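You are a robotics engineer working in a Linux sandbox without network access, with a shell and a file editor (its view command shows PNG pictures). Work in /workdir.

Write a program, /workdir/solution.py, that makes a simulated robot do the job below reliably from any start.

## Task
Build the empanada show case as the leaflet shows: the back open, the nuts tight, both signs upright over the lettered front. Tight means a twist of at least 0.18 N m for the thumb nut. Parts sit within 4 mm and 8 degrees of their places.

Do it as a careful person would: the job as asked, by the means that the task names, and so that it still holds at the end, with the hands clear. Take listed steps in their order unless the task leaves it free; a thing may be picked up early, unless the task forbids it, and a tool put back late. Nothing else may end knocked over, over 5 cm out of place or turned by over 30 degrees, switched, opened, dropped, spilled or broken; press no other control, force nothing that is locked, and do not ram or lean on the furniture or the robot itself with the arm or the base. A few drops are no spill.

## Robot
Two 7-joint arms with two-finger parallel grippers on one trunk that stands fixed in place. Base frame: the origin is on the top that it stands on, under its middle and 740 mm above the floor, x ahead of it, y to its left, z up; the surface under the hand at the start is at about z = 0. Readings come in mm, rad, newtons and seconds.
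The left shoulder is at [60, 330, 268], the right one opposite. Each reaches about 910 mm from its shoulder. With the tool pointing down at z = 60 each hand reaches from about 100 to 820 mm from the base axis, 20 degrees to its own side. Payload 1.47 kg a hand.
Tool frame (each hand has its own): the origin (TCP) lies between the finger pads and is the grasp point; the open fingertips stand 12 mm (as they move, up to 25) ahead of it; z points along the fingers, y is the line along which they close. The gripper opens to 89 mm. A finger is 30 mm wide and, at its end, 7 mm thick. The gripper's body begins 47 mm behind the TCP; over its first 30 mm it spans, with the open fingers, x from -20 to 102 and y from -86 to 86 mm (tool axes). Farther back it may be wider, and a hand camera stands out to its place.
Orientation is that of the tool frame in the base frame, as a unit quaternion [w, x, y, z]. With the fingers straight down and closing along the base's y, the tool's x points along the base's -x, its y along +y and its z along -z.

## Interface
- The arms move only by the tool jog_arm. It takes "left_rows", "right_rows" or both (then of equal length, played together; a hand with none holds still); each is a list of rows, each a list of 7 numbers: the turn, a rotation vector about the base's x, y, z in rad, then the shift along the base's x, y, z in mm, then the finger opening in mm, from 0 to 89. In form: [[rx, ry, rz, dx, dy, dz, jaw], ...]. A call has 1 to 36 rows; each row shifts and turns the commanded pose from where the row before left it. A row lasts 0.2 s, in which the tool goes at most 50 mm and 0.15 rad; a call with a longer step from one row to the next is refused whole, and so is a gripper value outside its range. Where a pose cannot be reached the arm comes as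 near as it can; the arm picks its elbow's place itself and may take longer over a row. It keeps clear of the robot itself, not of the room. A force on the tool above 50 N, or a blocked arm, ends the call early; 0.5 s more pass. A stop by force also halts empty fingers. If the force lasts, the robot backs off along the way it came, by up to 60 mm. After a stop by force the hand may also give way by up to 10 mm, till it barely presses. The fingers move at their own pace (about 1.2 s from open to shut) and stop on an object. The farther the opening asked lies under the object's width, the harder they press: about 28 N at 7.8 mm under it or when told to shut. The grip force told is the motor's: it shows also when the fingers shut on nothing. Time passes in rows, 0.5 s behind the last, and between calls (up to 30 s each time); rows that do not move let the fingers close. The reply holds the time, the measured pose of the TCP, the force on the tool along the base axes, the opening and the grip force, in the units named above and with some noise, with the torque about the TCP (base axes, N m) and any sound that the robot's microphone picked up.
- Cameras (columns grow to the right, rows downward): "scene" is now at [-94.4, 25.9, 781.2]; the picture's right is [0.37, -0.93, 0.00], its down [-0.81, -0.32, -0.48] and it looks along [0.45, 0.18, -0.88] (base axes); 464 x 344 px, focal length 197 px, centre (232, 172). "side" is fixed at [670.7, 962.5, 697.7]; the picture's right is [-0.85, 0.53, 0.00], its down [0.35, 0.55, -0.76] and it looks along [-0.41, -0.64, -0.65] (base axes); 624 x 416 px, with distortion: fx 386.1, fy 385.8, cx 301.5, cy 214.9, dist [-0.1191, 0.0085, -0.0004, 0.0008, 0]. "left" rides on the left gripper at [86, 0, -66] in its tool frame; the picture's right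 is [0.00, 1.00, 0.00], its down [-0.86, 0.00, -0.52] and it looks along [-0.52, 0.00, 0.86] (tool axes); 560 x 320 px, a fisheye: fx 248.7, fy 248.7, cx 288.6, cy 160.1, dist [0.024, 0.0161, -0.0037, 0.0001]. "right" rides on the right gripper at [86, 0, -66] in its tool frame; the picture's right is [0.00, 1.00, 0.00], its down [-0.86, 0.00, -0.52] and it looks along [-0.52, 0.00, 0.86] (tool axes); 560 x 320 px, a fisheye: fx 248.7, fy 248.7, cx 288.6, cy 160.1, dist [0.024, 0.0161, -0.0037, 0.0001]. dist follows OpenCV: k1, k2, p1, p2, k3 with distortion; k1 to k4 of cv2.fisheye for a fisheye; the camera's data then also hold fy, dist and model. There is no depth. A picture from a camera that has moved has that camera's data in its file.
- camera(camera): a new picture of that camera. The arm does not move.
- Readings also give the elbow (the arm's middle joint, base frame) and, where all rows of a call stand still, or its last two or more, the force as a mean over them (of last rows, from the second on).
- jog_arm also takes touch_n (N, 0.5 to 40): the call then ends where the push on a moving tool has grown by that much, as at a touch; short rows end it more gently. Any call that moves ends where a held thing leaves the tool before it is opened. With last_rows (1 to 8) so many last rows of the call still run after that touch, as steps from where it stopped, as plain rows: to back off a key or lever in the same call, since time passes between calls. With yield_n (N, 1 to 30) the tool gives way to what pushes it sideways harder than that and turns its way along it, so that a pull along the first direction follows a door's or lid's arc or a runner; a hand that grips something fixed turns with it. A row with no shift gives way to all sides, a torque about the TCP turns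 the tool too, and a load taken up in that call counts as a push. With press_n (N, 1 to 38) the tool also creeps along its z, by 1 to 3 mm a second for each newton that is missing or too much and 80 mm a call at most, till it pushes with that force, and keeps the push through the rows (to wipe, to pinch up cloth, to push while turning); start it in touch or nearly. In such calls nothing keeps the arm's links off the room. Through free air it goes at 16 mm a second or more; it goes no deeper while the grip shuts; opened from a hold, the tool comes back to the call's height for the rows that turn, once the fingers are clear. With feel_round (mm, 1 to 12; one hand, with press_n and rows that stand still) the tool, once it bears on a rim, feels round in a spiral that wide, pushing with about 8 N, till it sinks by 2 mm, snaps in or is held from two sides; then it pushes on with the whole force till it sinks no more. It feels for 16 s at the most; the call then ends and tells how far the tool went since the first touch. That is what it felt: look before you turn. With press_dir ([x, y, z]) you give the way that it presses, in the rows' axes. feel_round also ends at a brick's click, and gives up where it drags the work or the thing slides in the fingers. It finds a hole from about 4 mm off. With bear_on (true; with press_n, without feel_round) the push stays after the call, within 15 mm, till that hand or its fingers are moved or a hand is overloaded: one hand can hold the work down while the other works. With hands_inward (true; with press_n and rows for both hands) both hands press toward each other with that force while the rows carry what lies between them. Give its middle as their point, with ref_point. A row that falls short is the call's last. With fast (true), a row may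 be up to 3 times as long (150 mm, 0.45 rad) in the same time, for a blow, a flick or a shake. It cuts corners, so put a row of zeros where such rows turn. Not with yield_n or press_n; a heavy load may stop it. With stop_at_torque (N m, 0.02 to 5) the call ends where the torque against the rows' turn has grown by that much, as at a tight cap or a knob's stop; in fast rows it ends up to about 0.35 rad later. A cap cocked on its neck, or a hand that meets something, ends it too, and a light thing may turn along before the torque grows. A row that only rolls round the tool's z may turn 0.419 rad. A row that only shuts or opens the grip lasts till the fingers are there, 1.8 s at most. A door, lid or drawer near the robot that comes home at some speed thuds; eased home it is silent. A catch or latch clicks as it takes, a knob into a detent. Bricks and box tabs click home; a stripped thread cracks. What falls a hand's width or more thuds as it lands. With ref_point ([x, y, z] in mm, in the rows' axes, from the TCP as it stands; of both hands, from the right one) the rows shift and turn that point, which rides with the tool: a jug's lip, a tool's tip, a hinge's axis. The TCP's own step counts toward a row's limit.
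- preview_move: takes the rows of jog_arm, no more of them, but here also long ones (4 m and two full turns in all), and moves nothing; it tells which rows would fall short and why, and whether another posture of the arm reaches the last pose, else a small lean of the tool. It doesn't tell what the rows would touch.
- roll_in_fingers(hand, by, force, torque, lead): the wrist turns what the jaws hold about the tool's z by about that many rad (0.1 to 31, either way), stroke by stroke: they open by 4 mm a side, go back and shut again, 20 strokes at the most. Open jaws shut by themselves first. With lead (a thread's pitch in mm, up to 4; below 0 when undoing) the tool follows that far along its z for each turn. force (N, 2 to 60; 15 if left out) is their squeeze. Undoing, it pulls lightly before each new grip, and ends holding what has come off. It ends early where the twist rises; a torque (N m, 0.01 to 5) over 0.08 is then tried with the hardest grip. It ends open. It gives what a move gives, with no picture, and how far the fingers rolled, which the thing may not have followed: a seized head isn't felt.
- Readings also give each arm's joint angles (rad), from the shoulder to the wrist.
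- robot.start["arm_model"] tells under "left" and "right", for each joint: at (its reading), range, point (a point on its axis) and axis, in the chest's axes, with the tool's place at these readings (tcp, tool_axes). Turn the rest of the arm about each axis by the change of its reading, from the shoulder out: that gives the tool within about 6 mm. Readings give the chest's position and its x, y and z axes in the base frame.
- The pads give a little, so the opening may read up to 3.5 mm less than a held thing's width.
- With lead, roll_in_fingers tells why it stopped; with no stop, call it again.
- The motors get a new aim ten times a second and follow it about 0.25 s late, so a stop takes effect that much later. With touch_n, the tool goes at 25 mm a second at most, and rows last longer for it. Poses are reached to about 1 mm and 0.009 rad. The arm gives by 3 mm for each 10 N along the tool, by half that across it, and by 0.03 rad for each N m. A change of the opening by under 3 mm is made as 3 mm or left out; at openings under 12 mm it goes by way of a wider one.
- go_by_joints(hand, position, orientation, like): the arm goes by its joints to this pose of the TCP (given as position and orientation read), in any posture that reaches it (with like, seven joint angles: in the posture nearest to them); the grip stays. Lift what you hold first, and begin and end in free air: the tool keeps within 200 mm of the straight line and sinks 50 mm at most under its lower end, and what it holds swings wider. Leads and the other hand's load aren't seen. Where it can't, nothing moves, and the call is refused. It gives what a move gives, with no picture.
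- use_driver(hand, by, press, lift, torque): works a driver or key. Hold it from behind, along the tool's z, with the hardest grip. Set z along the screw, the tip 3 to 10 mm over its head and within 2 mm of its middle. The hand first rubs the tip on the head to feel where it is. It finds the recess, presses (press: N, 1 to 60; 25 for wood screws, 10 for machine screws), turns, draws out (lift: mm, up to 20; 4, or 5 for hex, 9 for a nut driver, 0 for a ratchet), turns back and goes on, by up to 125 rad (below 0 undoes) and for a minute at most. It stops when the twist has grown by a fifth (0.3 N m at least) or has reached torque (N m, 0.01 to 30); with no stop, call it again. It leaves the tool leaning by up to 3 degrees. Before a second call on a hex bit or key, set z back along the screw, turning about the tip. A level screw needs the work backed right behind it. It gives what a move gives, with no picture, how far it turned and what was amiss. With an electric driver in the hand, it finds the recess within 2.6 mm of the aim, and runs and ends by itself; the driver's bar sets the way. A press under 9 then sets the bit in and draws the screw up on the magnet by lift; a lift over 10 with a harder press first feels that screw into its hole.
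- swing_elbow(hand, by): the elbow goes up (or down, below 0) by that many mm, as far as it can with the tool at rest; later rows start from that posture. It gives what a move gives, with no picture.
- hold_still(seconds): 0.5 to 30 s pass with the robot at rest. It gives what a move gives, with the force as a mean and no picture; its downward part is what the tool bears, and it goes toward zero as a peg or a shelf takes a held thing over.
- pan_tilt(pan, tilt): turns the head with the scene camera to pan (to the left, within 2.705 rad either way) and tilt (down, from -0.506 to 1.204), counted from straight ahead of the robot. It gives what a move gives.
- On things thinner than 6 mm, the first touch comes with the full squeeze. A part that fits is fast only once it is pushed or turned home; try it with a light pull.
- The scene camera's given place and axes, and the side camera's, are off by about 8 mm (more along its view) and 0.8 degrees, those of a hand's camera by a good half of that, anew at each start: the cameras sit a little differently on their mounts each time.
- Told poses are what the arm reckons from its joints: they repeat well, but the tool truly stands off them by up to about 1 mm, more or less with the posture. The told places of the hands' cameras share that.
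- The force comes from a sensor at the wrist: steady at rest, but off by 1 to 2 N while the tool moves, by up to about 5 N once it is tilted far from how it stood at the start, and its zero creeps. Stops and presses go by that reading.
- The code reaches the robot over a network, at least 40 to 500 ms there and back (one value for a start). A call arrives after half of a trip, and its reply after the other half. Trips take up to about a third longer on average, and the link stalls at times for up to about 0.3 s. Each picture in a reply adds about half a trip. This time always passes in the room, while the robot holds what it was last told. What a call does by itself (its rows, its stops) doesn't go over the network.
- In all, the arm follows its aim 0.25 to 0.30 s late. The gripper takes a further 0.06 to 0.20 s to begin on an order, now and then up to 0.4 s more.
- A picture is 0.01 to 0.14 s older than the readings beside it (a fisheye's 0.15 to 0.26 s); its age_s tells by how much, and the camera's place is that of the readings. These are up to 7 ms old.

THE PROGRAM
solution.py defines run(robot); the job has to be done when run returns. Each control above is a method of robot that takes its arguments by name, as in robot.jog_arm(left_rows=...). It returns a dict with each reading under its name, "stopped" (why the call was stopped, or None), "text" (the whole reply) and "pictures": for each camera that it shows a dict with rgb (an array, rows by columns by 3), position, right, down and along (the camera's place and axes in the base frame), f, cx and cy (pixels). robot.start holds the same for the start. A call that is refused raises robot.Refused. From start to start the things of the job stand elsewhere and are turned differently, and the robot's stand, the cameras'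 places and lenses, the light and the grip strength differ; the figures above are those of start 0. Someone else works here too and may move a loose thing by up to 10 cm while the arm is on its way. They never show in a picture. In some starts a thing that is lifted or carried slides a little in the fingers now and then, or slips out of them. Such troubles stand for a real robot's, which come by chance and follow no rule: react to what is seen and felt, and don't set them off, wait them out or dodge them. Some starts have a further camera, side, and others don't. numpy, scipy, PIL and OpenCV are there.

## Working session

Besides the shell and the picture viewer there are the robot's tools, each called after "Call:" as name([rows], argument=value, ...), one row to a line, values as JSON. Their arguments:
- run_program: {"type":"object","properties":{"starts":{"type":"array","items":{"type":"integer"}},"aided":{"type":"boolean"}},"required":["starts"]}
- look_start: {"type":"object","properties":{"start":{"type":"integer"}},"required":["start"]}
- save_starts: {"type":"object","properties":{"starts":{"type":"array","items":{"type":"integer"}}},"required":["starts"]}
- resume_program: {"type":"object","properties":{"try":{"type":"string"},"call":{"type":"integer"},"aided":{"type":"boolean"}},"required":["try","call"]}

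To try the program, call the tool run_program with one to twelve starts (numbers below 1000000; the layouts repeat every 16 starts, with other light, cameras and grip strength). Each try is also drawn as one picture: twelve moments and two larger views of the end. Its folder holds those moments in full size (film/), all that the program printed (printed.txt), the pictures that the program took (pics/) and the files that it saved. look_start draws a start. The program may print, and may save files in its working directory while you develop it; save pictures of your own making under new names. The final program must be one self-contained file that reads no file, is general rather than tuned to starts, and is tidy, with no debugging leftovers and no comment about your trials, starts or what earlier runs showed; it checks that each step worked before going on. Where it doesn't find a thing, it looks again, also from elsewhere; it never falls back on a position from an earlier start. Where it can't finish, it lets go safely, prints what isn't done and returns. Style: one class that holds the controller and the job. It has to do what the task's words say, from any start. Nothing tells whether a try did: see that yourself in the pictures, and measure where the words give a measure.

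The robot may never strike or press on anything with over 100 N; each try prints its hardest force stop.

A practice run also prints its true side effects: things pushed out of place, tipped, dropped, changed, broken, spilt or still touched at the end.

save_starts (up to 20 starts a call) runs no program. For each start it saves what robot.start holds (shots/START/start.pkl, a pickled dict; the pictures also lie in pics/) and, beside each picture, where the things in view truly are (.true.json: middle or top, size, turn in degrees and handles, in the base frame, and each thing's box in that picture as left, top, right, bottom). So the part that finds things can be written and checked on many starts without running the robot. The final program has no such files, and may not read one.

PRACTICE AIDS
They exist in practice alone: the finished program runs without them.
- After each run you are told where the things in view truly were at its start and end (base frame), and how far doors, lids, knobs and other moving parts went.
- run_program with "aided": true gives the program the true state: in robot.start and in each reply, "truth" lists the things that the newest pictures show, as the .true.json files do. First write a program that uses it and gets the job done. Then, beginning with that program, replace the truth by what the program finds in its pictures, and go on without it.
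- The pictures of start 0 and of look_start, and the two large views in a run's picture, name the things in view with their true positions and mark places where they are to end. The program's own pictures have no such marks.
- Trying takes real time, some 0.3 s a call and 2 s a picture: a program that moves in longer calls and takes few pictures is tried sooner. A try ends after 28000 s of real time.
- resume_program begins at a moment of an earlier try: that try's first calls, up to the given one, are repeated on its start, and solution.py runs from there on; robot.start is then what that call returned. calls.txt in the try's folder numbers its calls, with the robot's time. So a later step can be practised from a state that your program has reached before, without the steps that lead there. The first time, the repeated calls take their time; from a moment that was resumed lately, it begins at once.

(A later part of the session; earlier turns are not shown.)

```bash
cd /workdir && cat src/c_find.py src/c_hand.py
```

```text
    # ---------------------------------------------------------------- keeping track of things

    def look(self):
        self.call('hold_still', seconds=0.5)
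        return self.develop(self.call('camera', camera=self.hand)['pictures'][self.hand], self.tool(), self.read('width'))

    def look_round(self, place):
        """Views of a place from all the sides that the arm gets to with ease."""
        self.grip(89)
        views = []
        for twist in range(-154, 155, 44):
            tools = [self.upright(*self.polar(place)[:2], CRUISE + 10, twist) @ pose(x=away) for away in (160, 110, 60, 0)]
            tools = [tool for tool in tools if self.strain(tool) < 30 and self.berth(at(tool, hand_points(89))).min() > 20]
            with suppress(OutOfReach):
                for tool in tools[:1]:
                    self.travel(tool)
                    views.append(self.look())
        return views

    def has(self, kind):
        return [thing for thing in self.built if thing.kind == kind]

    def stock(self, kind):
        return [thing for thing in self.loose if thing.kind == kind]

    def missing(self, kind):
        return COUNT.get(kind, 1) - len(self.has(kind)) - len(self.stock(kind))

    def calibrate(self, views):
        """Finds the base, with its front towards the robot, and measures the camera's mount on it."""
        score, base = self.spot('base', views, [])[0]
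        if score < 0.4:
            raise Trouble('the base is not in sight')
        base = base @ pose(yaw=180 * (base[:2, 1] @ base[:2, 3] < 0))
        for turn in (90, 0, -90, 180):
            tool = base @ pose(z=CRUISE - 30, yaw=turn) @ pose(x=-60) @ DOWN
            self.travel(tool)
            views = views + [self.look()]
        self.case = self.align_camera(views, base)

    def survey(self, wanted):
        """Looks over the whole table and takes stock, with a closer search if a wanted thing has gone astray."""
        views = []
        for x, y, yaw in SURVEY:
            self.travel(pose(x, y, CRUISE + 55, yaw=yaw) @ pose(pitch=12) @ DOWN)
            views.append(self.look())
        if self.case is None:
            self.calibrate(views)
        elif not self.track_case(views):
            self.seek_case(views)
        before, self.loose = self.loose, []
        for kind in ('roof', *RACKS, 'tray', *ROUND):
            self.identify(kind, views, [thing for thing in before if thing.kind == kind and not thing.astray])
        for rack in [thing for thing in self.loose if thing.kind in RACKS]:
            self.check_slots(rack, views, before)
        self.loose += [thing for thing in before if thing.astray and thing.kind != wanted]
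        for thing in before:
            if thing.astray and thing.kind == wanted:
                self.seek(wanted, thing.where)
        if self.missing(wanted) > 0:
            for _, rough in self.rummage(wanted, views, TABLE, 2, 100):
                if self.missing(wanted) > 0:
                    self.seek(wanted, middle(wanted, rough))

    def identify(self, kind, views, known):
        """Adds the things of a kind that stand on the table to the stock: found by colour, borne out by their edges."""
        doubt = (8, 8, 0, 0, 0, 0 if kind in ROUND else 4)
        fits = [self.fit(kind, thing.where, views, doubt) for thing in known]
        self.loose += [Thing(kind, where) for where, quality in fits if quality > 0.6]
        count = self.missing(kind)
        if count < 1:
            return
        taken = [('base', self.case)] + [(thing.kind, thing.where) for thing in self.loose]
        parts = [(kind, pose())] + [(part, pose(x, y, SIZE[kind][2])) for part, x, y in RACKS.get(kind, [])]
        found = []
        for score, rough in self.spot(kind, views, taken, count + 2):
            options = [rough @ pose(yaw=turn) for turn in (turns(kind) if kind in RACKS else [0])]
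            if known and kind in RACKS:
                options = [nearest(options, known[0].where)]
            where, quality = max((self.fit(parts, option, views, doubt) for option in options), key=lambda fit: fit[1])
            if score + quality > 0.8:
                found.append((score + quality, where))
        self.loose += [Thing(kind, where) for _, where in sorted(found, key=lambda pair: -pair[0])[:count]]
        if kind in RACKS and not found:
            self.loose += known  # something may cover it

    def check_slots(self, rack, views, before):
        """Adds the parts in a rack to the stock. Glass hardly shows from above, so a pane counts till it is taken."""
        for kind, x, y in RACKS[rack.kind]:
            slot, where = (rack.kind, x, y), rack.where @ pose(x, y, SIZE[rack.kind][2])
            if kind in PANES:
                there = any(thing.slot == slot for thing in before) or all(thing.kind != rack.kind for thing in before)
            else:
                where, quality = self.fit(kind, where, views, (2, 2, 0, 0, 0, 1))
                there = quality > 0.55
            if there:
                self.loose.append(Thing(kind, where, slot))

    def seek(self, kind, place):
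        """Looks closely round a place for things of a kind, however they lie, and puts them in the stock."""
        views = self.look_round(place)
        near = [thing for thing in self.stock(kind) if not thing.slot and apart(thing.where, place) < 160]
        self.loose = [thing for thing in self.loose if all(thing is not other for other in near)]
        for _ in range(2 + len(near)):
            roughs = self.rummage(kind, views, place[:2, 3] + [[-190], [190]], 8, 15)
            fits = sorted((self.fit_any(kind, rough, views) for _, rough in roughs), key=lambda fit: -fit[1])
            fits = [self.fit_any(kind, where, views) for where, _ in fits[:3]]
            where, quality = max(fits, key=lambda fit: fit[1], default=(None, 0))
            if quality < (0.45 if kind in PANES else 0.62) or self.room(middle(kind, where)[None, :3, 3]) < -3:
                break
            if kind in SIGNS and self.upside_down(where, views):
                where = flipped(kind, where)
            self.loose.append(Thing(kind, rested(kind, where)))
            if self.missing(kind) < 1 and len(near) < 2:
                break

    def fit_any(self, kind, rough, views):
        """The exact pose of a thing that may lie in any way, and the share of its edges that bear it out."""
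        if kind in ROUND:
            rough = pose(*middle(kind, rough)[:3, 3] - [0, 0, halves(kind)[2]])
        elif rough[2, 2] < 0:
            rough = flipped(kind, rough)
        twists, twist = {'post': ((0, 22, 45, 67), 11), 'roof': ((0, 180), 4)}.get(kind, ((0,), 4 * (kind not in ROUND)))
        fits = [self.fit(kind, rough @ pose(yaw=turn), views, (5, 5, 5, 4, 4, twist), middle(kind, rough)) for turn in twists]
        where = max(fits, key=lambda fit: fit[1])[0]
        return self.fit(kind, where, views, (3, 3, 14 if kind == 'post' else 3, 2, 2, twist), middle(kind, where))

    def upside_down(self, sign, views):
        """Tells whether the lettering, which belongs in the upper half of a sign, is in the lower half of its pose."""
        votes = 0
        for view in views:
            eye = at(inv(sign), view.told[:3, 3])
            face = np.copysign(3, eye[1])
            pixels = self.project(view, at(sign, [block((-22, face, low), (22, face, low + 8), 1) for low in (11, 25)]))
            if self.sample(view.free, pixels).all():
                lower, upper = self.sample(view.rgb, pixels).std(1).sum(1)
                votes += (eye[1] / norm(eye)) ** 2 * (lower - upper) / (lower + upper + 5)
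        return votes > 0

    def landmarks(self):
        """The parts of the case that show where it stands, as far as it is built."""
        tips = [('rod tip', pose(x, y)) for x, y in RODS]
        if self.has('roof'):
            nuts = [('nut', nut.where) for nut in self.has('nut')]
            return [('roof', pose(z=EAVES))] + nuts + tips[len(nuts):]
        rods = [('rod', place) for _, place in tips if all(apart(place, post.where) > 1 for post in self.has('post'))]
        rings = [] if self.has('tray') else [('ring', pose(x, 0, DECK)) for x in RINGS]
        return [('base', pose())] + tips + rods + rings

    def track_case(self, views, doubt=(3, 3, 0, 0, 0, 1)):
        """Follows small shifts of the case; tells whether it is still there."""
        where, quality = self.fit(self.landmarks(), self.case, views, doubt)
        if quality > 0.4:
            self.case = where
        return quality > 0.4

    def seek_case(self, views):
        kind, height = ('roof', EAVES) if self.has('roof') else ('base', 0)
        _, rough = self.spot(kind, views, [], floor=height)[0]
        self.case = rough @ pose(z=-height, yaw=180 * (rough[:2, 0] @ self.case[:2, 0] < 0))
        if not self.track_case(views, (8, 8, 0, 0, 0, 4)):
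            raise Trouble('the case is not in sight')

    def track_loose(self, thing):
        """Takes a new look at a thing on the table; a thin one in a rack is placed with the help of the rack."""
        kind = thing.kind
        parts = [] if kind in PANES else [(kind, pose())]
        if thing.slot and kind != 'post':
            rack, x, y = thing.slot
            parts.append((rack, pose(-x, -y, -SIZE[rack][2])))
        doubt = (7, 7, 0, 0, 0, 0 if kind in ROUND else 4)
        where, quality = self.fit(parts, thing.where, [self.look()], doubt, pose(*middle(kind, thing.where)[:3, 3]))
        if quality < 0.35:
            raise Trouble(f'the {kind} is not where it was')
        thing.where = where

    def track_held(self, view):
        """Measures how far the held thing has slid down in the fingers, then masks it out of the view."""
        kind = self.held.kind
        if kind not in PANES + SIGNS:
            doubt = (4, 0, 10, 0, 3, 0) if kind in ('tray', 'roof') else (0, 0, 10, 0, 0, 0)
            fits = [self.fit(kind, view.tool @ self.hold @ pose(z=-slide), [view], doubt) for slide in (4, 18, 30)]
            where, quality = max(fits, key=lambda fit: fit[1] - abs((inv(self.hold) @ inv(view.tool) @ fit[0])[2, 3]) / 300)
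            if quality > 0.4:
                self.hold = inv(view.tool) @ where
        self.mask_held(view, kind, self.hold)

    def mask_held(self, view, kind, hold):
        half_x, half_y, height = np.add(SIZE[kind], 1)
        self.hide(view, at(view.tool @ hold, block((-half_x, -half_y, 0), (half_x, half_y, height), 10)))

    # ---------------------------------------------------------------- taking and setting down

    def grasps(self, thing):
        """The ways to take a thing, in groups, of which the first that has one within reach is used."""
        kind, where = thing.kind, thing.where
        if kind in SIGNS and slant(where) > 50 or where[2, 2] < -0.5:
            return pinches(kind, where, (37, 45, 53)), pinches(kind, where, (90, 75, 110, 130))
        grasps = [where @ pose(0, HANDLE * (kind == 'roof'), GRASP[kind][0], yaw=turn) for turn in turns(kind)]
        cramped = thing.astray or self.cramped(where, thing) > 0 or self.berth(at(where, [[0, 0, 250]]))[0] < 100
        if cramped and kind in ROUND:  # lean about the low corner of the fingertips
            grasps += [grasp @ pose(z=(8 - shift) * np.sin(np.radians(lean)) - 23.5, pitch=side * lean) @ pose(-shift * side, 0, 25)
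                       for grasp in grasps for lean, shift in ((12, 8), (22, 8), (30, 8), (26, 3), (32, 4)) for side in (1, -1)]
        grasps = [grasp @ DOWN for grasp in grasps]
        if cramped and kind == 'post':
            return grasps + pinches(kind, where, (30, 42, 54)), pinches(kind, where, (90, 72))
        return grasps,

    def approach(self, groups, opening, thing, lift):
        for tools in groups:
            with suppress(OutOfReach):
                self.tried.append(self.go_over(tools, opening, thing, lift))
                self.jaw = self.opening = opening
                return self.tried[-1]
        raise OutOfReach(f'the hand finds no way to the {thing.kind}')

    def shut_on(self, thing, width):
        self.width = width
        self.grip(width - 9)
        if not self.gripping():
            raise Trouble(f'the fingers missed the {thing.kind}')
        self.held, self.loose = thing, [other for other in self.loose if other is not thing]

    def take(self, thing):
        """Picks a thing up, looking at it from high up and from close by."""
        kind = thing.kind
        height, width, opening = GRASP[kind]
        by_edges = kind in SIGNS and thing.where[2, 2] < np.cos(np.radians(50))
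        if by_edges:
            width, opening = 2 * SIZE[kind][0], 2 * SIZE[kind][0] + 9
        lift = 0 if kind in ROUND else 26  # straight up, out of its rack
        tool = self.approach(self.grasps(thing), opening, thing, lift)
        if kind == 'post' and tool[:3, 2] @ thing.where[:3, 2] > 0:
            thing.where = flipped(kind, thing.where)
        grasp = inv(thing.where) @ tool
        hover = pose(z=height - max(top for *_, top in bulk(kind)) - 40)
        for _ in range(2):
            self.track_loose(thing)
            self.move(thing.where @ grasp @ hover)
        if self.touch(pose(z=3 * by_edges) @ thing.where @ grasp, 5, 5):
            raise Trouble(f'the fingers met something at the {kind}')
        if by_edges and self.touch(pose(z=-6.5) @ self.aim, 1.5, 1):  # down to what it lies on
            self.move(pose(z=1.5) @ self.aim)
        self.shut_on(thing, width)
        missed = (inv(self.tool()) @ thing.where @ grasp)[0, 3]  # the fingers centre it the other way
        self.hold = pose(x=missed) @ inv(grasp)
        self.move(pose(z=lift) @ self.aim if lift else self.aim @ pose(z=-22), 6)
        self.rise()

    def scoop(self, pane):
        """Takes a fallen pane by an edge; if it lies flat, the lower finger first tips it up into line with the hand."""
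        kind, opening = pane.kind, 36

        def around(edge, side, tilt, depth, gap):
            """The tool with an edge so deep between the fingers and so far over the lower one, and steeper by a tilt."""
            return edge @ pose(roll=-tilt) @ pose(0, opening / 2 - 2 - gap, fingertip(opening) - depth, yaw=side) @ DOWN

        for tilt, depth, gap in ((0, 32, 16), (0, 22, 6), (18, 24, 4), (33, 18, 3), (46, 14, 3)):
            bites = [bite for bite in edge_bites(kind, pane.where) if tilt < 20 or bite[3] < 40]
            tools = [around(edge, side, tilt, depth, gap) for _, edge, side, _ in bites]
            with suppress(OutOfReach):
                tool = self.approach([tools], opening, pane, 60)
                break
        else:
            raise OutOfReach(f'the hand finds no way to the {kind}')
        where, edge, side, _ = bites[[other is tool for other in tools].index(True)]
        self.move(tool @ pose(z=-45))
        if self.touch(tool, 3, 3):
            raise Trouble(f'the fingers met something at the {kind}')
        if tilt:
            hinge = edge @ pose(z=at(inv(edge) @ middle(kind, where), corners(kind))[:, 2].min())
            if not self.follow([around(hinge @ pose(roll=-tipped) @ inv(hinge) @ edge, side, tilt - tipped, depth, 0)
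                                for tipped in np.linspace(0, tilt, 2 + tilt // 4)]):
                raise Trouble(f'the {kind} would not tip up')
        self.shut_on(pane, GRASP[kind][1])
        self.hold = inv(around(edge, side, 0, depth, opening / 2 - 2)) @ where
        self.cruise = CRUISE + 85  # it may hang by a corner
        self.move(pose(z=30) @ self.aim, 6)
        self.rise()

    def regrip(self):
        """Lets the held pane stand between loosened fingers, and brings them to the middle of its top edge."""
        pane, self.held, self.cruise = self.held, None, CRUISE
        self.loose.append(pane)
        self.grip(13)
        self.move(nearest(self.grasps(pane)[0], self.aim), 6)
        self.shut_on(pane, GRASP[pane.kind][1])
        self.hold = inv(self.aim) @ pane.where
        self.rise()

    def release(self):
        """Lets go and draws the hand back."""
        self.held = None
        self.grip(self.opening)
        self.move(self.aim @ pose(z=-30), 15)
        self.rise()

    def fetch(self, kind):
        """Takes a thing of a kind, a stray one first, and changes the grasp till the fingers point along its upright."""
        if not self.stock(kind):
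            raise Trouble(f'no {kind} is in sight')
        thing = min(self.stock(kind), key=lambda thing: (not thing.astray, apart(thing.where, self.case)))
        if kind in PANES and thing.astray:
            self.scoop(thing)
            self.stand()
            self.opening = GRASP[kind][2]
            return self.regrip()
        for _ in range(4):
            self.take(thing)
            if self.hold[2, 2] < -0.995:
                return
            self.set_down()
        raise Trouble(f'the {kind} could not be taken from above')

    def cramped(self, spot, ignore=None):
        """How ill a spot on the table suits an upright hand, also once the case stands at its full height."""
        beside = (abs(at(inv(self.case), spot[:3, 3])[:2]) - SIZE['base'][:2]).max()
        low, high = at(spot, [[[0, 0, 0]], [[0, 0, 95]]])
        return (max(0, 45 - self.room(low, ignore)) + max(0, 75 - min(self.room(high, ignore), self.berth(high)[0], beside))
                + self.strain(self.upright(*self.polar(spot)[:2], 30, 0)))

    def free_spots(self, kind, rest):
        """Poses on open patches of the table: near the hand, and if possible right of the case, out of the panes' way."""
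        spots = [pose(x, y) for x, y in block(*BENCH, 30)]
        spots.sort(key=lambda spot: 30 * self.cramped(spot) + apart(spot, self.aim) + 400 * (spot[1, 3] > self.case[1, 3]))
        spots = [spot @ pose(yaw=turn) @ rest for spot in spots[:20] for turn in range(0, 360, 45)]
        spots = (spot for spot in spots if self.room(at(middle(kind, spot), block(-halves(kind), halves(kind), 15))) > 12)
        if slant(rest) > 45:  # it is to be taken from there with a leaning hand
            spots = (spot for spot in spots if any(self.strain(tool) < 10 for tool in self.ranked(pinches(kind, spot, [45]), 65)))
        return list(itertools.islice(spots, 32))

    def free_nuts(self):
        """Moves the nuts away from the arm's foot and from the case, while the hand can still lean over that."""
        def cost(nut):
            return 100 * sum(apart(nut.where, tool) < 20 for tool in self.tried) - self.polar(nut.where)[1]

        for _ in range(4):
            nuts = [nut for nut in self.stock('nut') if nut.astray or self.cramped(nut.where, nut) > 20]
            if nuts:
                self.take(min(nuts, key=cost))
                self.set_down()

    def stand(self):
        """Stands the held thing on a free patch of the table, or lays it there if it is held from the side.

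        A wide thing, or a thin one from a rack, goes back to where it was.
        """
        thing, kind, rest = self.held, self.held.kind, pose()
        if self.hold[2, 2] > -0.45:
            x, y = -self.hold[2, :2] / norm(self.hold[2, :2])
            rest = pose(z=SIZE[kind][1], roll=90 * y, pitch=-90 * x) @ pose(z=-halves(kind)[2])
        if kind == 'post':
            thing.slot = None
        spots = [thing.where] if thing.slot or kind in ('tray', 'roof') else self.free_spots(kind, rest)
        thing.where = self.go_over([spot @ inv(self.hold) for spot in spots], self.opening) @ self.hold
        self.move(pose(z=45) @ thing.where @ inv(self.hold))
        if thing.slot:
            self.enter(thing.where[2, 3] + 10)
        if not self.touch(pose(z=-20) @ thing.where @ inv(self.hold), 2, 4):
            raise Trouble(f'the {kind} met no table')

    def set_down(self):
        self.stand()
        self.loose.append(self.held)
        self.release()
```

```bash
cd /workdir && cat src/c_job.py src/dev.py x5.py; cat lg.sh lg
```

```text
    # ---------------------------------------------------------------- building

    def bring(self, place, entry):
        """Carries the held thing to just over the entry, the height at which it first meets the case."""
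        kind = self.held.kind
        options = [self.case @ place @ pose(yaw=turn) @ inv(self.hold) for turn in ([0] if kind == 'roof' else turns(kind))]
        place = inv(self.case) @ self.go_over(options, self.opening) @ self.hold
        hover = pose(z=entry + 14 - place[2, 3])
        for close in (False, True)[:1 + (entry + GRASP[kind][0] < CRUISE - 70)]:
            view = self.look()
            self.track_held(view)
            hidden = kind in ('tray', 'roof') or (close and kind == 'tea light')
            if not hidden and not self.track_case([view]):
                raise Trouble('the case is not where it was')
            self.move(hover @ self.case @ place @ inv(self.hold))

    def above(self, level):
        """How far the held thing's underside is over a level."""
        return (self.tool() @ self.hold)[2, 3] - level

    def sink(self, level, force, step=3):
        """Lowers the held thing till it touches or is a little under a level; tells whether it got there."""
        if self.above(level) > -4:
            self.touch(pose(z=-self.above(level) - 5) @ self.aim, force, step)
        if self.above(level) > 2.5:  # it may have slid in the fingers
            self.track_held(self.look())
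        return self.above(level) < 2.5

    def enter(self, entry):
        """Lowers the held thing into the mouth of its place, feeling round where it bears on the rim."""
        for radius in (3, 5):
            if self.sink(entry - 5, 3) or self.sink(entry - 5, 6, 2):
                return
            self.feel(radius)
        if not self.sink(entry - 5, 6, 2):
            raise Trouble(f'the {self.held.kind} found no way in')

    def settle(self, level, nudges=()):
        """Lowers the held thing till it stands on its seat, nudging it where it catches."""
        if self.above(level) > 30:
            self.sink(level + 20, 7, 5)
        start = self.aim
        for nudge in (None, *nudges):
            if nudge is not None:
                self.move(pose(z=self.aim[2, 3] + 2 - start[2, 3]) @ start @ nudge)
            if self.sink(level, 6, 2):
                if self.above(level) < -3.5:
                    raise Trouble(f'the {self.held.kind} met no seat')
                return
        raise Trouble(f'the {self.held.kind} would not go home')

    def insert(self, place, entry):
        self.bring(place, entry)
        self.enter(entry)
        self.settle(place[2, 3])

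    def set_light(self, place):
        self.insert(place, DECK + 6)

    def set_tray(self, place):
        self.bring(place, LEDGE + 9)
        self.settle(LEDGE, [pose(x, y, -10) for x, y in ((2.5, 0), (-2.5, 0), (0, 2.5), (0, -2.5))])

    def set_post(self, place):
        """Threads the post on its rod and brings its foot down inside the bracket at the deck's corner."""
        self.bring(place, ROD_TOP)
        self.enter(ROD_TOP)
        x, y, _ = self.aim[:3, :3].T @ self.case[:3, :3] @ -np.sign(place[:3, 3])  # inward, in the tool's axes
        self.settle(DECK, [pose(roll=-lean * y, pitch=lean * x, yaw=turn)
                           for lean, turn in ((0.6, 0), (0.6, 2), (0.6, -2), (1.1, 0), (-0.5, 0))])

    def set_pane(self, place):
        """Dips one corner into its slot, slides it to the slot's back, and levels the pane into the other slot."""
        self.bring(place, EAVES + 10)
        half = SIZE[self.held.kind][0]
        corner = self.aim @ self.hold @ pose(x=half)
        corner[2, 3] = EAVES
        dip = np.degrees(4 / half)

        def posed(along, across, height, dip=dip, swing=0):
            return corner @ pose(along, across, height, yaw=swing) @ pose(pitch=dip) @ pose(x=-half) @ inv(self.hold)

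        def dipped(tool):
            return at(inv(corner) @ tool @ self.hold, [half, 0, 0])

        self.move(posed(4, 8, 30), 10)
        if not self.touch(posed(4, 8, -6), 2, 3):  # down on the post: the pane may have slid in the fingers
            raise Trouble('the pane met no post')
        self.hold = pose(z=dipped(self.tool())[2]) @ self.hold
        self.follow([posed(4, 8, 3), posed(4, 8, 3), posed(-7, 8, 3), posed(-7, 8, 3)])
        self.move(posed(-7, 0, 3, swing=-dip), 4)  # the far end stays beside its rod
        if not self.touch(posed(15, 0, 3, swing=-dip), 2, 1.2):  # along to the rod, which stands in the post's middle
            raise Trouble('the pane met no rod')
        along = dipped(self.tool())[0] - 5.5
        self.move(posed(along, 0, 3, swing=-dip))
        for across in SEARCH:
            self.move(posed(along, across, 3), 10)
            if not self.touch(posed(along, across, -4.5), 2, 2):
                break
        else:
            raise Trouble('the pane found no slot')
        self.touch(posed(along + 5, across, -4.5), 2, 1)
        along = dipped(self.aim)[0] - 0.3
        for swing in np.degrees(np.array(SEARCH) / (2 * half)):
            self.move(posed(along, across, -4.5, dip, swing), 2)
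            self.touch(posed(along, across, -6, 0, swing), 2.5, 1)
            if at(self.tool() @ self.hold, [-half, 0, 0])[2] < EAVES - 3:
                break
        else:
            raise Trouble('the pane found no second slot')
        self.touch(posed(along - 0.7, across, -25, 0, swing), 4, 3)
        self.settle(DECK)

    def set_roof(self, place):
        """Threads the roof on the rods; it may catch once more where their thread ends."""
        self.bring(place, ROD_TOP)
        self.enter(ROD_TOP)
        for turn in (0, 0.4, -0.8):
            if self.sink(EAVES, 6, 2):
                break
            self.move(self.aim @ pose(yaw=turn))
            self.feel(2)
        self.settle(EAVES)

    def set_sign(self, place):
        """Touches the roof with the sign, which may have slid in the fingers, then puts it in its holder."""
        self.bring(place, HOLDER_TOP + 8)
        over = self.aim
        self.move(pose(*15 * self.case[:3, 1]) @ over)
        if not self.touch(pose(z=-self.above(ROOF_TOP) - 6) @ self.aim, 2):
            raise Trouble('the sign met no roof')
        self.hold = pose(z=self.above(ROOF_TOP)) @ self.hold
        self.move(pose(z=HOLDER_TOP - ROOF_TOP + 4) @ self.aim)
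        self.move(pose(z=self.aim[2, 3] - over[2, 3]) @ over, 10)
        self.enter(HOLDER_TOP)
        self.settle(ROOF_TOP)

    def set_nut(self, place):
        self.bring(place, ROD_TOP)
        for radius in (3, 4, 5):
            self.enter(ROD_TOP)
            over = self.aim
            caught = self.touch(over @ pose(y=4), 2.5, 1)  # a nut that is on its rod can't go sideways
            self.move(over)
            if caught:
                return self.screw(place)
            self.feel(radius)
        raise Trouble('the nut found no rod')

    def screw(self, place):
        """Runs the nut down with long strokes of the wrist and a light grip, then tightens it."""
        nut, self.held = self.held, None
        width = GRASP['nut'][1]
        bearing, distance, *_ = self.polar(self.aim @ self.hold)
        twists = np.arange(-165, 166, 5)
        fits = [place[1, 3] < 0 or self.upright(bearing, distance, height, t)[:3, 0] @ self.case[:3, 1] < 0.4 for t in twists]
        span = max((list(run) for fit, run in itertools.groupby(zip(twists, fits), key=lambda pair: pair[1]) if fit), key=len)
        first, last = span[-1][0], span[0][0]
        floor = ROOF_TOP + GRASP['nut'][0]
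        height = self.tool()[2, 3]

        def stroke(start, end, low, step=23):
            count = int(abs(end - start) / step) + 1
            return [self.upright(bearing, distance, low, t) for t in np.linspace(start, end, count + 1)[1:]]

        with suppress(OutOfReach):
            for _ in range(int(10 * 360 / (first - last))):
                twist, was = self.polar(self.aim)[3], self.aim[2, 3]
                path = [self.aim, pose(z=9) @ self.aim, *stroke(twist, first, was + 9)]
                height = max(floor, height - PITCH * (first - last) / 360)
                path += [self.upright(bearing, distance, height, first)] * 2
                self.follow(path, [width + 8] * (len(path) - 1) + [width - 4])
                tight = not self.follow(stroke(first, last, height), stop_at_torque=0.1)
                if not self.gripping():
                    raise Trouble('the nut came off its rod')
                if tight:
                    break
        for _ in range(8):
            reply = self.call('roll_in_fingers', hand=self.hand, by=6, torque=TIGHT, lead=PITCH)
            self.aim = self.tool()
            if 'rose to the torque' in reply['text']:
                self.held = nut
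                return
        raise Trouble('the nut never came tight')

    def look_across(self, where, turns):
        """A view of a place from the handiest of some directions."""
        self.go_over([where @ pose(z=CRUISE - where[2, 3], yaw=turn) @ pose(x=-70) @ DOWN for turn in turns], self.jaw)
        return self.look()

    def in_place(self, kind, place):
        """Checks in a picture, and if in doubt in a second one, that a part is where it belongs."""
        for across in (False, True)[kind in PANES:]:
            view = self.look_across(self.case @ place, (90, -90)) if across else self.look()
            self.track_case([view])
            where, quality = self.fit(kind, self.case @ place, [view], (3, 3, 0, 0, 0, 0 if kind in ROUND else 2))
            if quality > 0.5 and apart(where, self.case @ place) < 4:
                return True
        return False

    def clear_hand(self):
        """Frees the hand after a mishap, setting down what it still holds."""
        if self.held:
            self.rise()
            self.set_down()
        self.cruise = CRUISE
        self.grip(self.opening)
        self.rise()

    def attempt(self, kind, place, method):
        self.fetch(kind)
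        for again in (False, True, True):
            try:
                method(place)
                break
            except Trouble as trouble:
                if not self.held:
                    raise
                print(f'{kind}: {trouble}')
                self.rise()
        else:
            raise Trouble(f'the {kind} would not go in')
        self.release()
        self.built.append(Thing(kind, place))
        if not self.in_place(kind, place):
            print(f'{kind}: it does not show in its place')

    def persist(self, kind, action, *arguments):
        """Tries an action on a kind of thing till it works, taking stock anew after each mishap."""
        self.tried, unsure = [], not self.stock(kind)
        for again in range(6):
            try:
                if again:
                    self.clear_hand()
                if unsure:
                    self.survey(kind)
                return action(*arguments)
            except (Trouble, self.robot.Refused) as trouble:
                print(f'{kind}: {trouble}')
                unsure = not isinstance(trouble, OutOfReach)
        raise Trouble(f'the {kind} is not in place')

    def build_in(self, kind, place, method):
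        """One step of the leaflet."""
        self.persist(kind, self.attempt, kind, place, method)

    def steps(self):
        yield from (('tea light', pose(x, 0, DECK), self.set_light) for x in RINGS)
        yield 'tray', pose(z=LEDGE), self.set_tray
        yield from (('post', pose(x, y, DECK), self.set_post) for x, y in RODS)
        yield from (('short pane', pose(x, 0, DECK, yaw=90), self.set_pane) for x in (-RODS[0][0], RODS[0][0]))
        yield 'long pane', pose(0, RODS[0][1], DECK), self.set_pane
        yield 'roof', pose(z=EAVES), self.set_roof
        yield from (('nut', pose(x, y, ROOF_TOP), self.set_nut) for x, y in RODS)
        yield from ((kind, pose(x, y, ROOF_TOP), self.set_sign) for kind, (x, y) in HOLDERS.items())

    def run(self):
        steps = list(self.steps())
        try:
            self.use('right')
            self.travel(self.upright(-65, 470, CRUISE + 85, 35))
            self.use('left')
            for kind, place, method in steps:
                self.build_in(kind, place, method)
                if kind == 'tray':
                    with suppress(Trouble):
                        self.persist('nut', self.free_nuts)
                    self.clear_hand()
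        except (Trouble, self.robot.Refused) as trouble:
            left = [kind for kind, *_ in steps[len(self.built):]]
            with suppress(Trouble, self.robot.Refused):
                self.clear_hand()
            print(f'Stopped: {trouble}. Not done:', ', '.join(left))
        else:
            print('The show case is built.')


def run(robot):
    Builder(robot).run()


# ======================================================================== development wrapper
import pickle, time, traceback
np.set_printoptions(precision=1, suppress=True, linewidth=250)
NAMES = {'roof': 'show case roof', 'tray': 'warming tray', 'tea light': 'tea light', 'nut': 'thumb nut', 'post': 'slotted post',
         'base': 'show case base', 'black sign': 'black flavour sign', 'yellow sign': 'yellow flavour sign',
         'long pane': 'long pane', 'short pane': 'short pane'}


class Dev(Builder):
    def __init__(s, robot):
        s.log = open('log.txt', 'w'); s.views = []; s.fits = []; s.truth = []; s.known = {}; s.quiet = 0; s.wall = {}; s.t0 = time.time(); s.drop = None
        super().__init__(robot)

    def say(s, *a):
        print('%6.1f' % s.reading['time'], *a, file=s.log, flush=True)

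    def call(s, control, **k):
        t0 = time.time()
        try: r = super().call(control, **k); s.wall[control] = s.wall.get(control, 0) + time.time() - t0
        except s.robot.Refused as e:
            s.say('REFUSED', control, e, k.get('position')); raise
        extra = [l for l in r['text'].split('\n') if not l.startswith(('left_', 'right_', 'chest', 'time', 'head', 'stops so far', 'every row', 'left joints allow', 'right joints allow'))]
        extra = [l.split('; the commanded')[0].replace('the force on the tool changed by as much as was asked', 'TOUCH').replace(' (left hand)', '') for l in extra]
        if r.get('truth') is not None:
            s.truth = r['truth']['things'] if isinstance(r['truth'], dict) else r['truth']
        if control not in ('camera', 'hold_still', 'preview_move') or (extra and control != 'camera'):
            rows = k.get(s.hand + '_rows', [])
            opts = {a: b for a, b in k.items() if a not in ('left_rows', 'right_rows', 'position', 'orientation', 'like', 'hand')}
            t = s.tool(); p = s.polar(t)
            loc = '' if s.case is None or apart(t, s.case) > 150 else 'case%s' % at(inv(s.case), t[:3, 3])[:2]
            s.say('  ', control[:4], len(rows) or '', opts or '', t[:3, 3], loc, 'tw%.0f' % p[3], 'j3 %.2f' % s.read('joint angles')[2], *([s.read('joint angles')] if 'out of reach' in r['text'] else []), 'w', s.read('width'),
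                  'F', np.array(s.read('ft_force')), 'T', s.read('torque'), *extra)
        return r

    def look(s):
        v = super().look(); v.index = len(s.views)
        cv2.imwrite('v%03d.png' % v.index, v.lens['rgb'][:, :, ::-1])
        s.views.append(dict(lens={k: x for k, x in v.lens.items() if k != 'rgb'}, tool=v.tool, width=s.read('width'), truth=s.truth, time=s.reading['time'],
                            held=s.held and (s.held.kind, s.hold)))
        if s.held:
            k = s.held.kind; T = [t for t in s.truth if t['name'] == NAMES[k]]
            h = max(b[4] for b in bulk(k)) / 2; c = at(v.tool @ s.hold, [0, 0, h])
            if T:
                t = min(T, key=lambda t: norm(np.array(t['centre']) - c))
                s.say('   truth in hand', (np.array(t['centre']) - c) @ v.tool[:3, :3], 'tilt', t['tilt'])
        return v

    def fit(s, kind, guess, views, doubt, frame=None):
        w, q = super().fit(kind, guess, views, doubt, frame)
        if s.held and kind == s.held.kind and doubt[2]: frame = guess
        parts = kind; kind = kind if isinstance(kind, str) else 'base' if guess is s.case else kind[0][0]; kind = ('long pane' if abs(parts[0][1][0, 3]) < 1 else 'short pane') if kind == 'pane rack' and len(parts) == 1 else kind
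        s.fits.append(dict(parts=parts, kind=kind, guess=guess, views=[v.index for v in views], doubt=doubt, frame=frame, where=w, q=q, mount=s.mount, white=s.white))
        f = guess if frame is None else frame
        d = difference(inv(f) @ guess, inv(f) @ w); e = ''
        T = [t for v in views for t in s.views[v.index]['truth'] if t['name'] == NAMES.get(kind)]
        if T and frame is None:
            t = min(T, key=lambda t: norm(t['centre'][:2] - w[:2, 3])); m = 15 if kind in ROUND else 90
            e = 'vs truth %s %.1f z%.0f tilt %s' % (w[:2, 3] - t['centre'][:2], 0 if kind in ROUND else (heading(w) - t['yaw'] + m / 2) % m - m / 2, t['foot_top_z'][0], t['tilt'])
        if len(views) == 1 or kind in RACKS or kind == 'base' or kind.endswith('pane'): s.say(' fit#%d' % (len(s.fits) - 1), kind, 'v%d' % views[-1].index, 'q%.2f' % q, w[:2, 3], 'd', d[np.flatnonzero(doubt)], 'HELD' if frame is not None else '', e)
        return w, q

    def go_over(s, tools, opening, ignore=None, lift=0):
        t = super().go_over(tools, opening, ignore, lift)
        s.say(' chose', t[:3, 3], 'slant %.0f twist %.0f room %.0f berth %.0f strain %.0f' % (slant(t), s.polar(t)[3], s.room(at(t, hand_points(opening)), ignore), s.berth(at(t, hand_points(opening))).min(), s.strain(t))); return t

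    def follow(s, path, jaws=None, **o):
        """Practice drop: opens the fingers after s.drop rows of a carry."""
        if s.held and s.drop is not None and not o:
            if s.drop < len(path):
                k, s.drop = s.drop, None; w = GRASP[s.held.kind][1]
                path = (list(path) + [path[-1]] * 4)[:k + 4]; s.say('DROP', s.held.kind, path[k][:3, 3])
                held, s.held = s.held, None
                super().follow(path, [s.jaw] * k + [min(89, w + 5)] * 4); s.grip(max(0, w - 9)); s.held = held
                if not s.gripping(held.kind): raise Trouble(f'the {held.kind} left the fingers')
                return True
            s.drop -= len(path)
        return super().follow(path, jaws, **o)

    def layout(s):
        T = s.robot.start.get('truth') or []; T = T['things'] if isinstance(T, dict) else T
        n = [{(400, 195): 0, (408, 194): 1, (390, 235): 2, (374, 225): 3, (388, 212): 4, (413, 204): 5, (376, 225): 6, (392, 220): 7, (414, 203): 8, (399, 227): 9, (390, 171): 10, (358, 229): 11, (404, 237): 12, (369, 212): 13, (396, 210): 14, (399, 220): 15}.get(tuple(map(int, t['centre'][:2]))) for t in T if t['name'] == 'show case base']
        return n[0]

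    def spot(s, kind, *a, **k):
        r = super().spot(kind, *a, **k); s.say(' spot', kind, *['%.2f%s' % (q, w[:2, 3]) for q, w in r]); return r

    def build_in(s, kind, place, method):
        s.say('=====', kind, place[:2, 3])
        try: super().build_in(kind, place, method)
        except Exception:
            print('GAVE UP', kind, traceback.format_exc(limit=-1)[-200:])
            if s.held: s.clear_hand(kind)

    def survey(s):
        n = len(s.views); super().survey(); seen = {}
        for v in s.views[n:]:
            for t in v['truth']: seen[t['name'], tuple(t['centre'])] = t
        for t in seen.values():
            if t['tilt'] > 3 and t['name'] in NAMES.values(): print('TILTED', t['name'], t['centre'], 'case', at(inv(s.case), t['centre']), t['tilt'], t['foot_top_z'])

    def fetch(s, kind):
        if not any(t.kind == kind for t in s.loose): raise RuntimeError('none in sight')
        super().fetch(kind)

    def steps(s):
        only = ONLY(s.layout()) if callable(ONLY) else ONLY
        return [step for k, step in enumerate(super().steps()) if only is None or k in only]


def run(robot):
    global print
    d = Dev(robot); plain = print
    def print(*a, **k):
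        if 'file' not in k: d.say('PRINT', *a)
        plain(*a, **k)
    try: d.run()
    except Exception: print(traceback.format_exc(limit=-2)[-400:])
    d.say('END', 'wall %.0f' % (time.time() - d.t0), {k: int(v) for k, v in d.wall.items()}); plain('built', len(d.built)); plain('end', d.reading['time'], [t.kind for t in d.built][-1:])
    pickle.dump((d.views, d.fits), open('log.pkl', 'wb'))

def job(s):
    s.use('right'); s.travel(s.upright(-65, 470, CRUISE + 85, 35)); s.use('left')
    steps = list(Builder.steps(s)); n = s.layout(); rng = np.random.default_rng(n)
    def drop(k, lo=4, hi=30):
        kind, place, method = steps[k]; s.say('===== drop', kind); s.tried = []
        try:
            things = [t for t in s.loose if t.kind == kind]
            thing = min(things, key=lambda t: s.cramped(t.where, t))
            s.drop = int(rng.integers(lo, hi)); s.take(thing)
            s.bring(place, 170); s.drop = 0; s.move(s.aim)
        except Exception as e: s.say('->', repr(e))
        s.drop = s.held = None; s.grip(46); s.rise()
    def pics(tag):
        s.say('PICS', tag, len(s.views)); seen = {}
        for x, y, yaw in SURVEY:
            s.travel(pose(x, y, CRUISE + 55, yaw=yaw) @ pose(pitch=12) @ DOWN); s.look()
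            for t in s.truth: seen[t['name'], tuple(t['centre'])] = t
        for t in seen.values(): s.say('TRUE', t['name'], t['centre'], at(inv(s.case), t['centre']), 'yaw', t['yaw'], 'tilt', t['tilt'], t['foot_top_z'])
    s.survey()
    if n == 3:
        s.persist('nut', s.free_nuts); print('nuts', [(t.where[:2, 3], int(s.cramped(t.where, t))) for t in s.loose if t.kind == 'nut'])
    elif n == 7:
        for k in (3, 4, 5, 6): s.build_in(*steps[k])
    elif n % 2 == 0:
        drop(0, 8, 28); drop(1, 8, 28); drop(15, 8); drop(16, 8); drop(11, 8); drop(12, 8); pics('small')
        drop(3); drop(4, 10); drop(5, 12, 36); drop(6, 12, 36); pics('posts')
    else:
        for k in (2, 3, 4, 5, 6): s.build_in(*steps[k])
        drop(7, 6, 26); pics('pane'); drop(8, 6, 32); drop(9, 6, 30); pics('panes')
Dev.run = job
#!/bin/bash
sed -e 's/ \[[-0-9. ]*\]$//' $1 | grep -v "^STOPPED\|    dq" | sed -e 's/; the commanded pose now lies.*//; s/: the force on the tool changed by as much as was asked/ TOUCH/; s/  */ /g' | cut -c1-300
#!/bin/bash
sed -E -e 's/left joints allow a turn about the tool.s z of: \[[^]]*\]//; s/  */ /g; s/\[ /[/g; s/j3 [-0-9.]* //; s/\{.touch_n.: ([0-9.]*)\}/t\1/; s/stopped in row/stop/; s/, /,/g; s/jog_ //' "$@" | grep -v -E "fit#[0-9]* [a-z]* rack| spot "
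```

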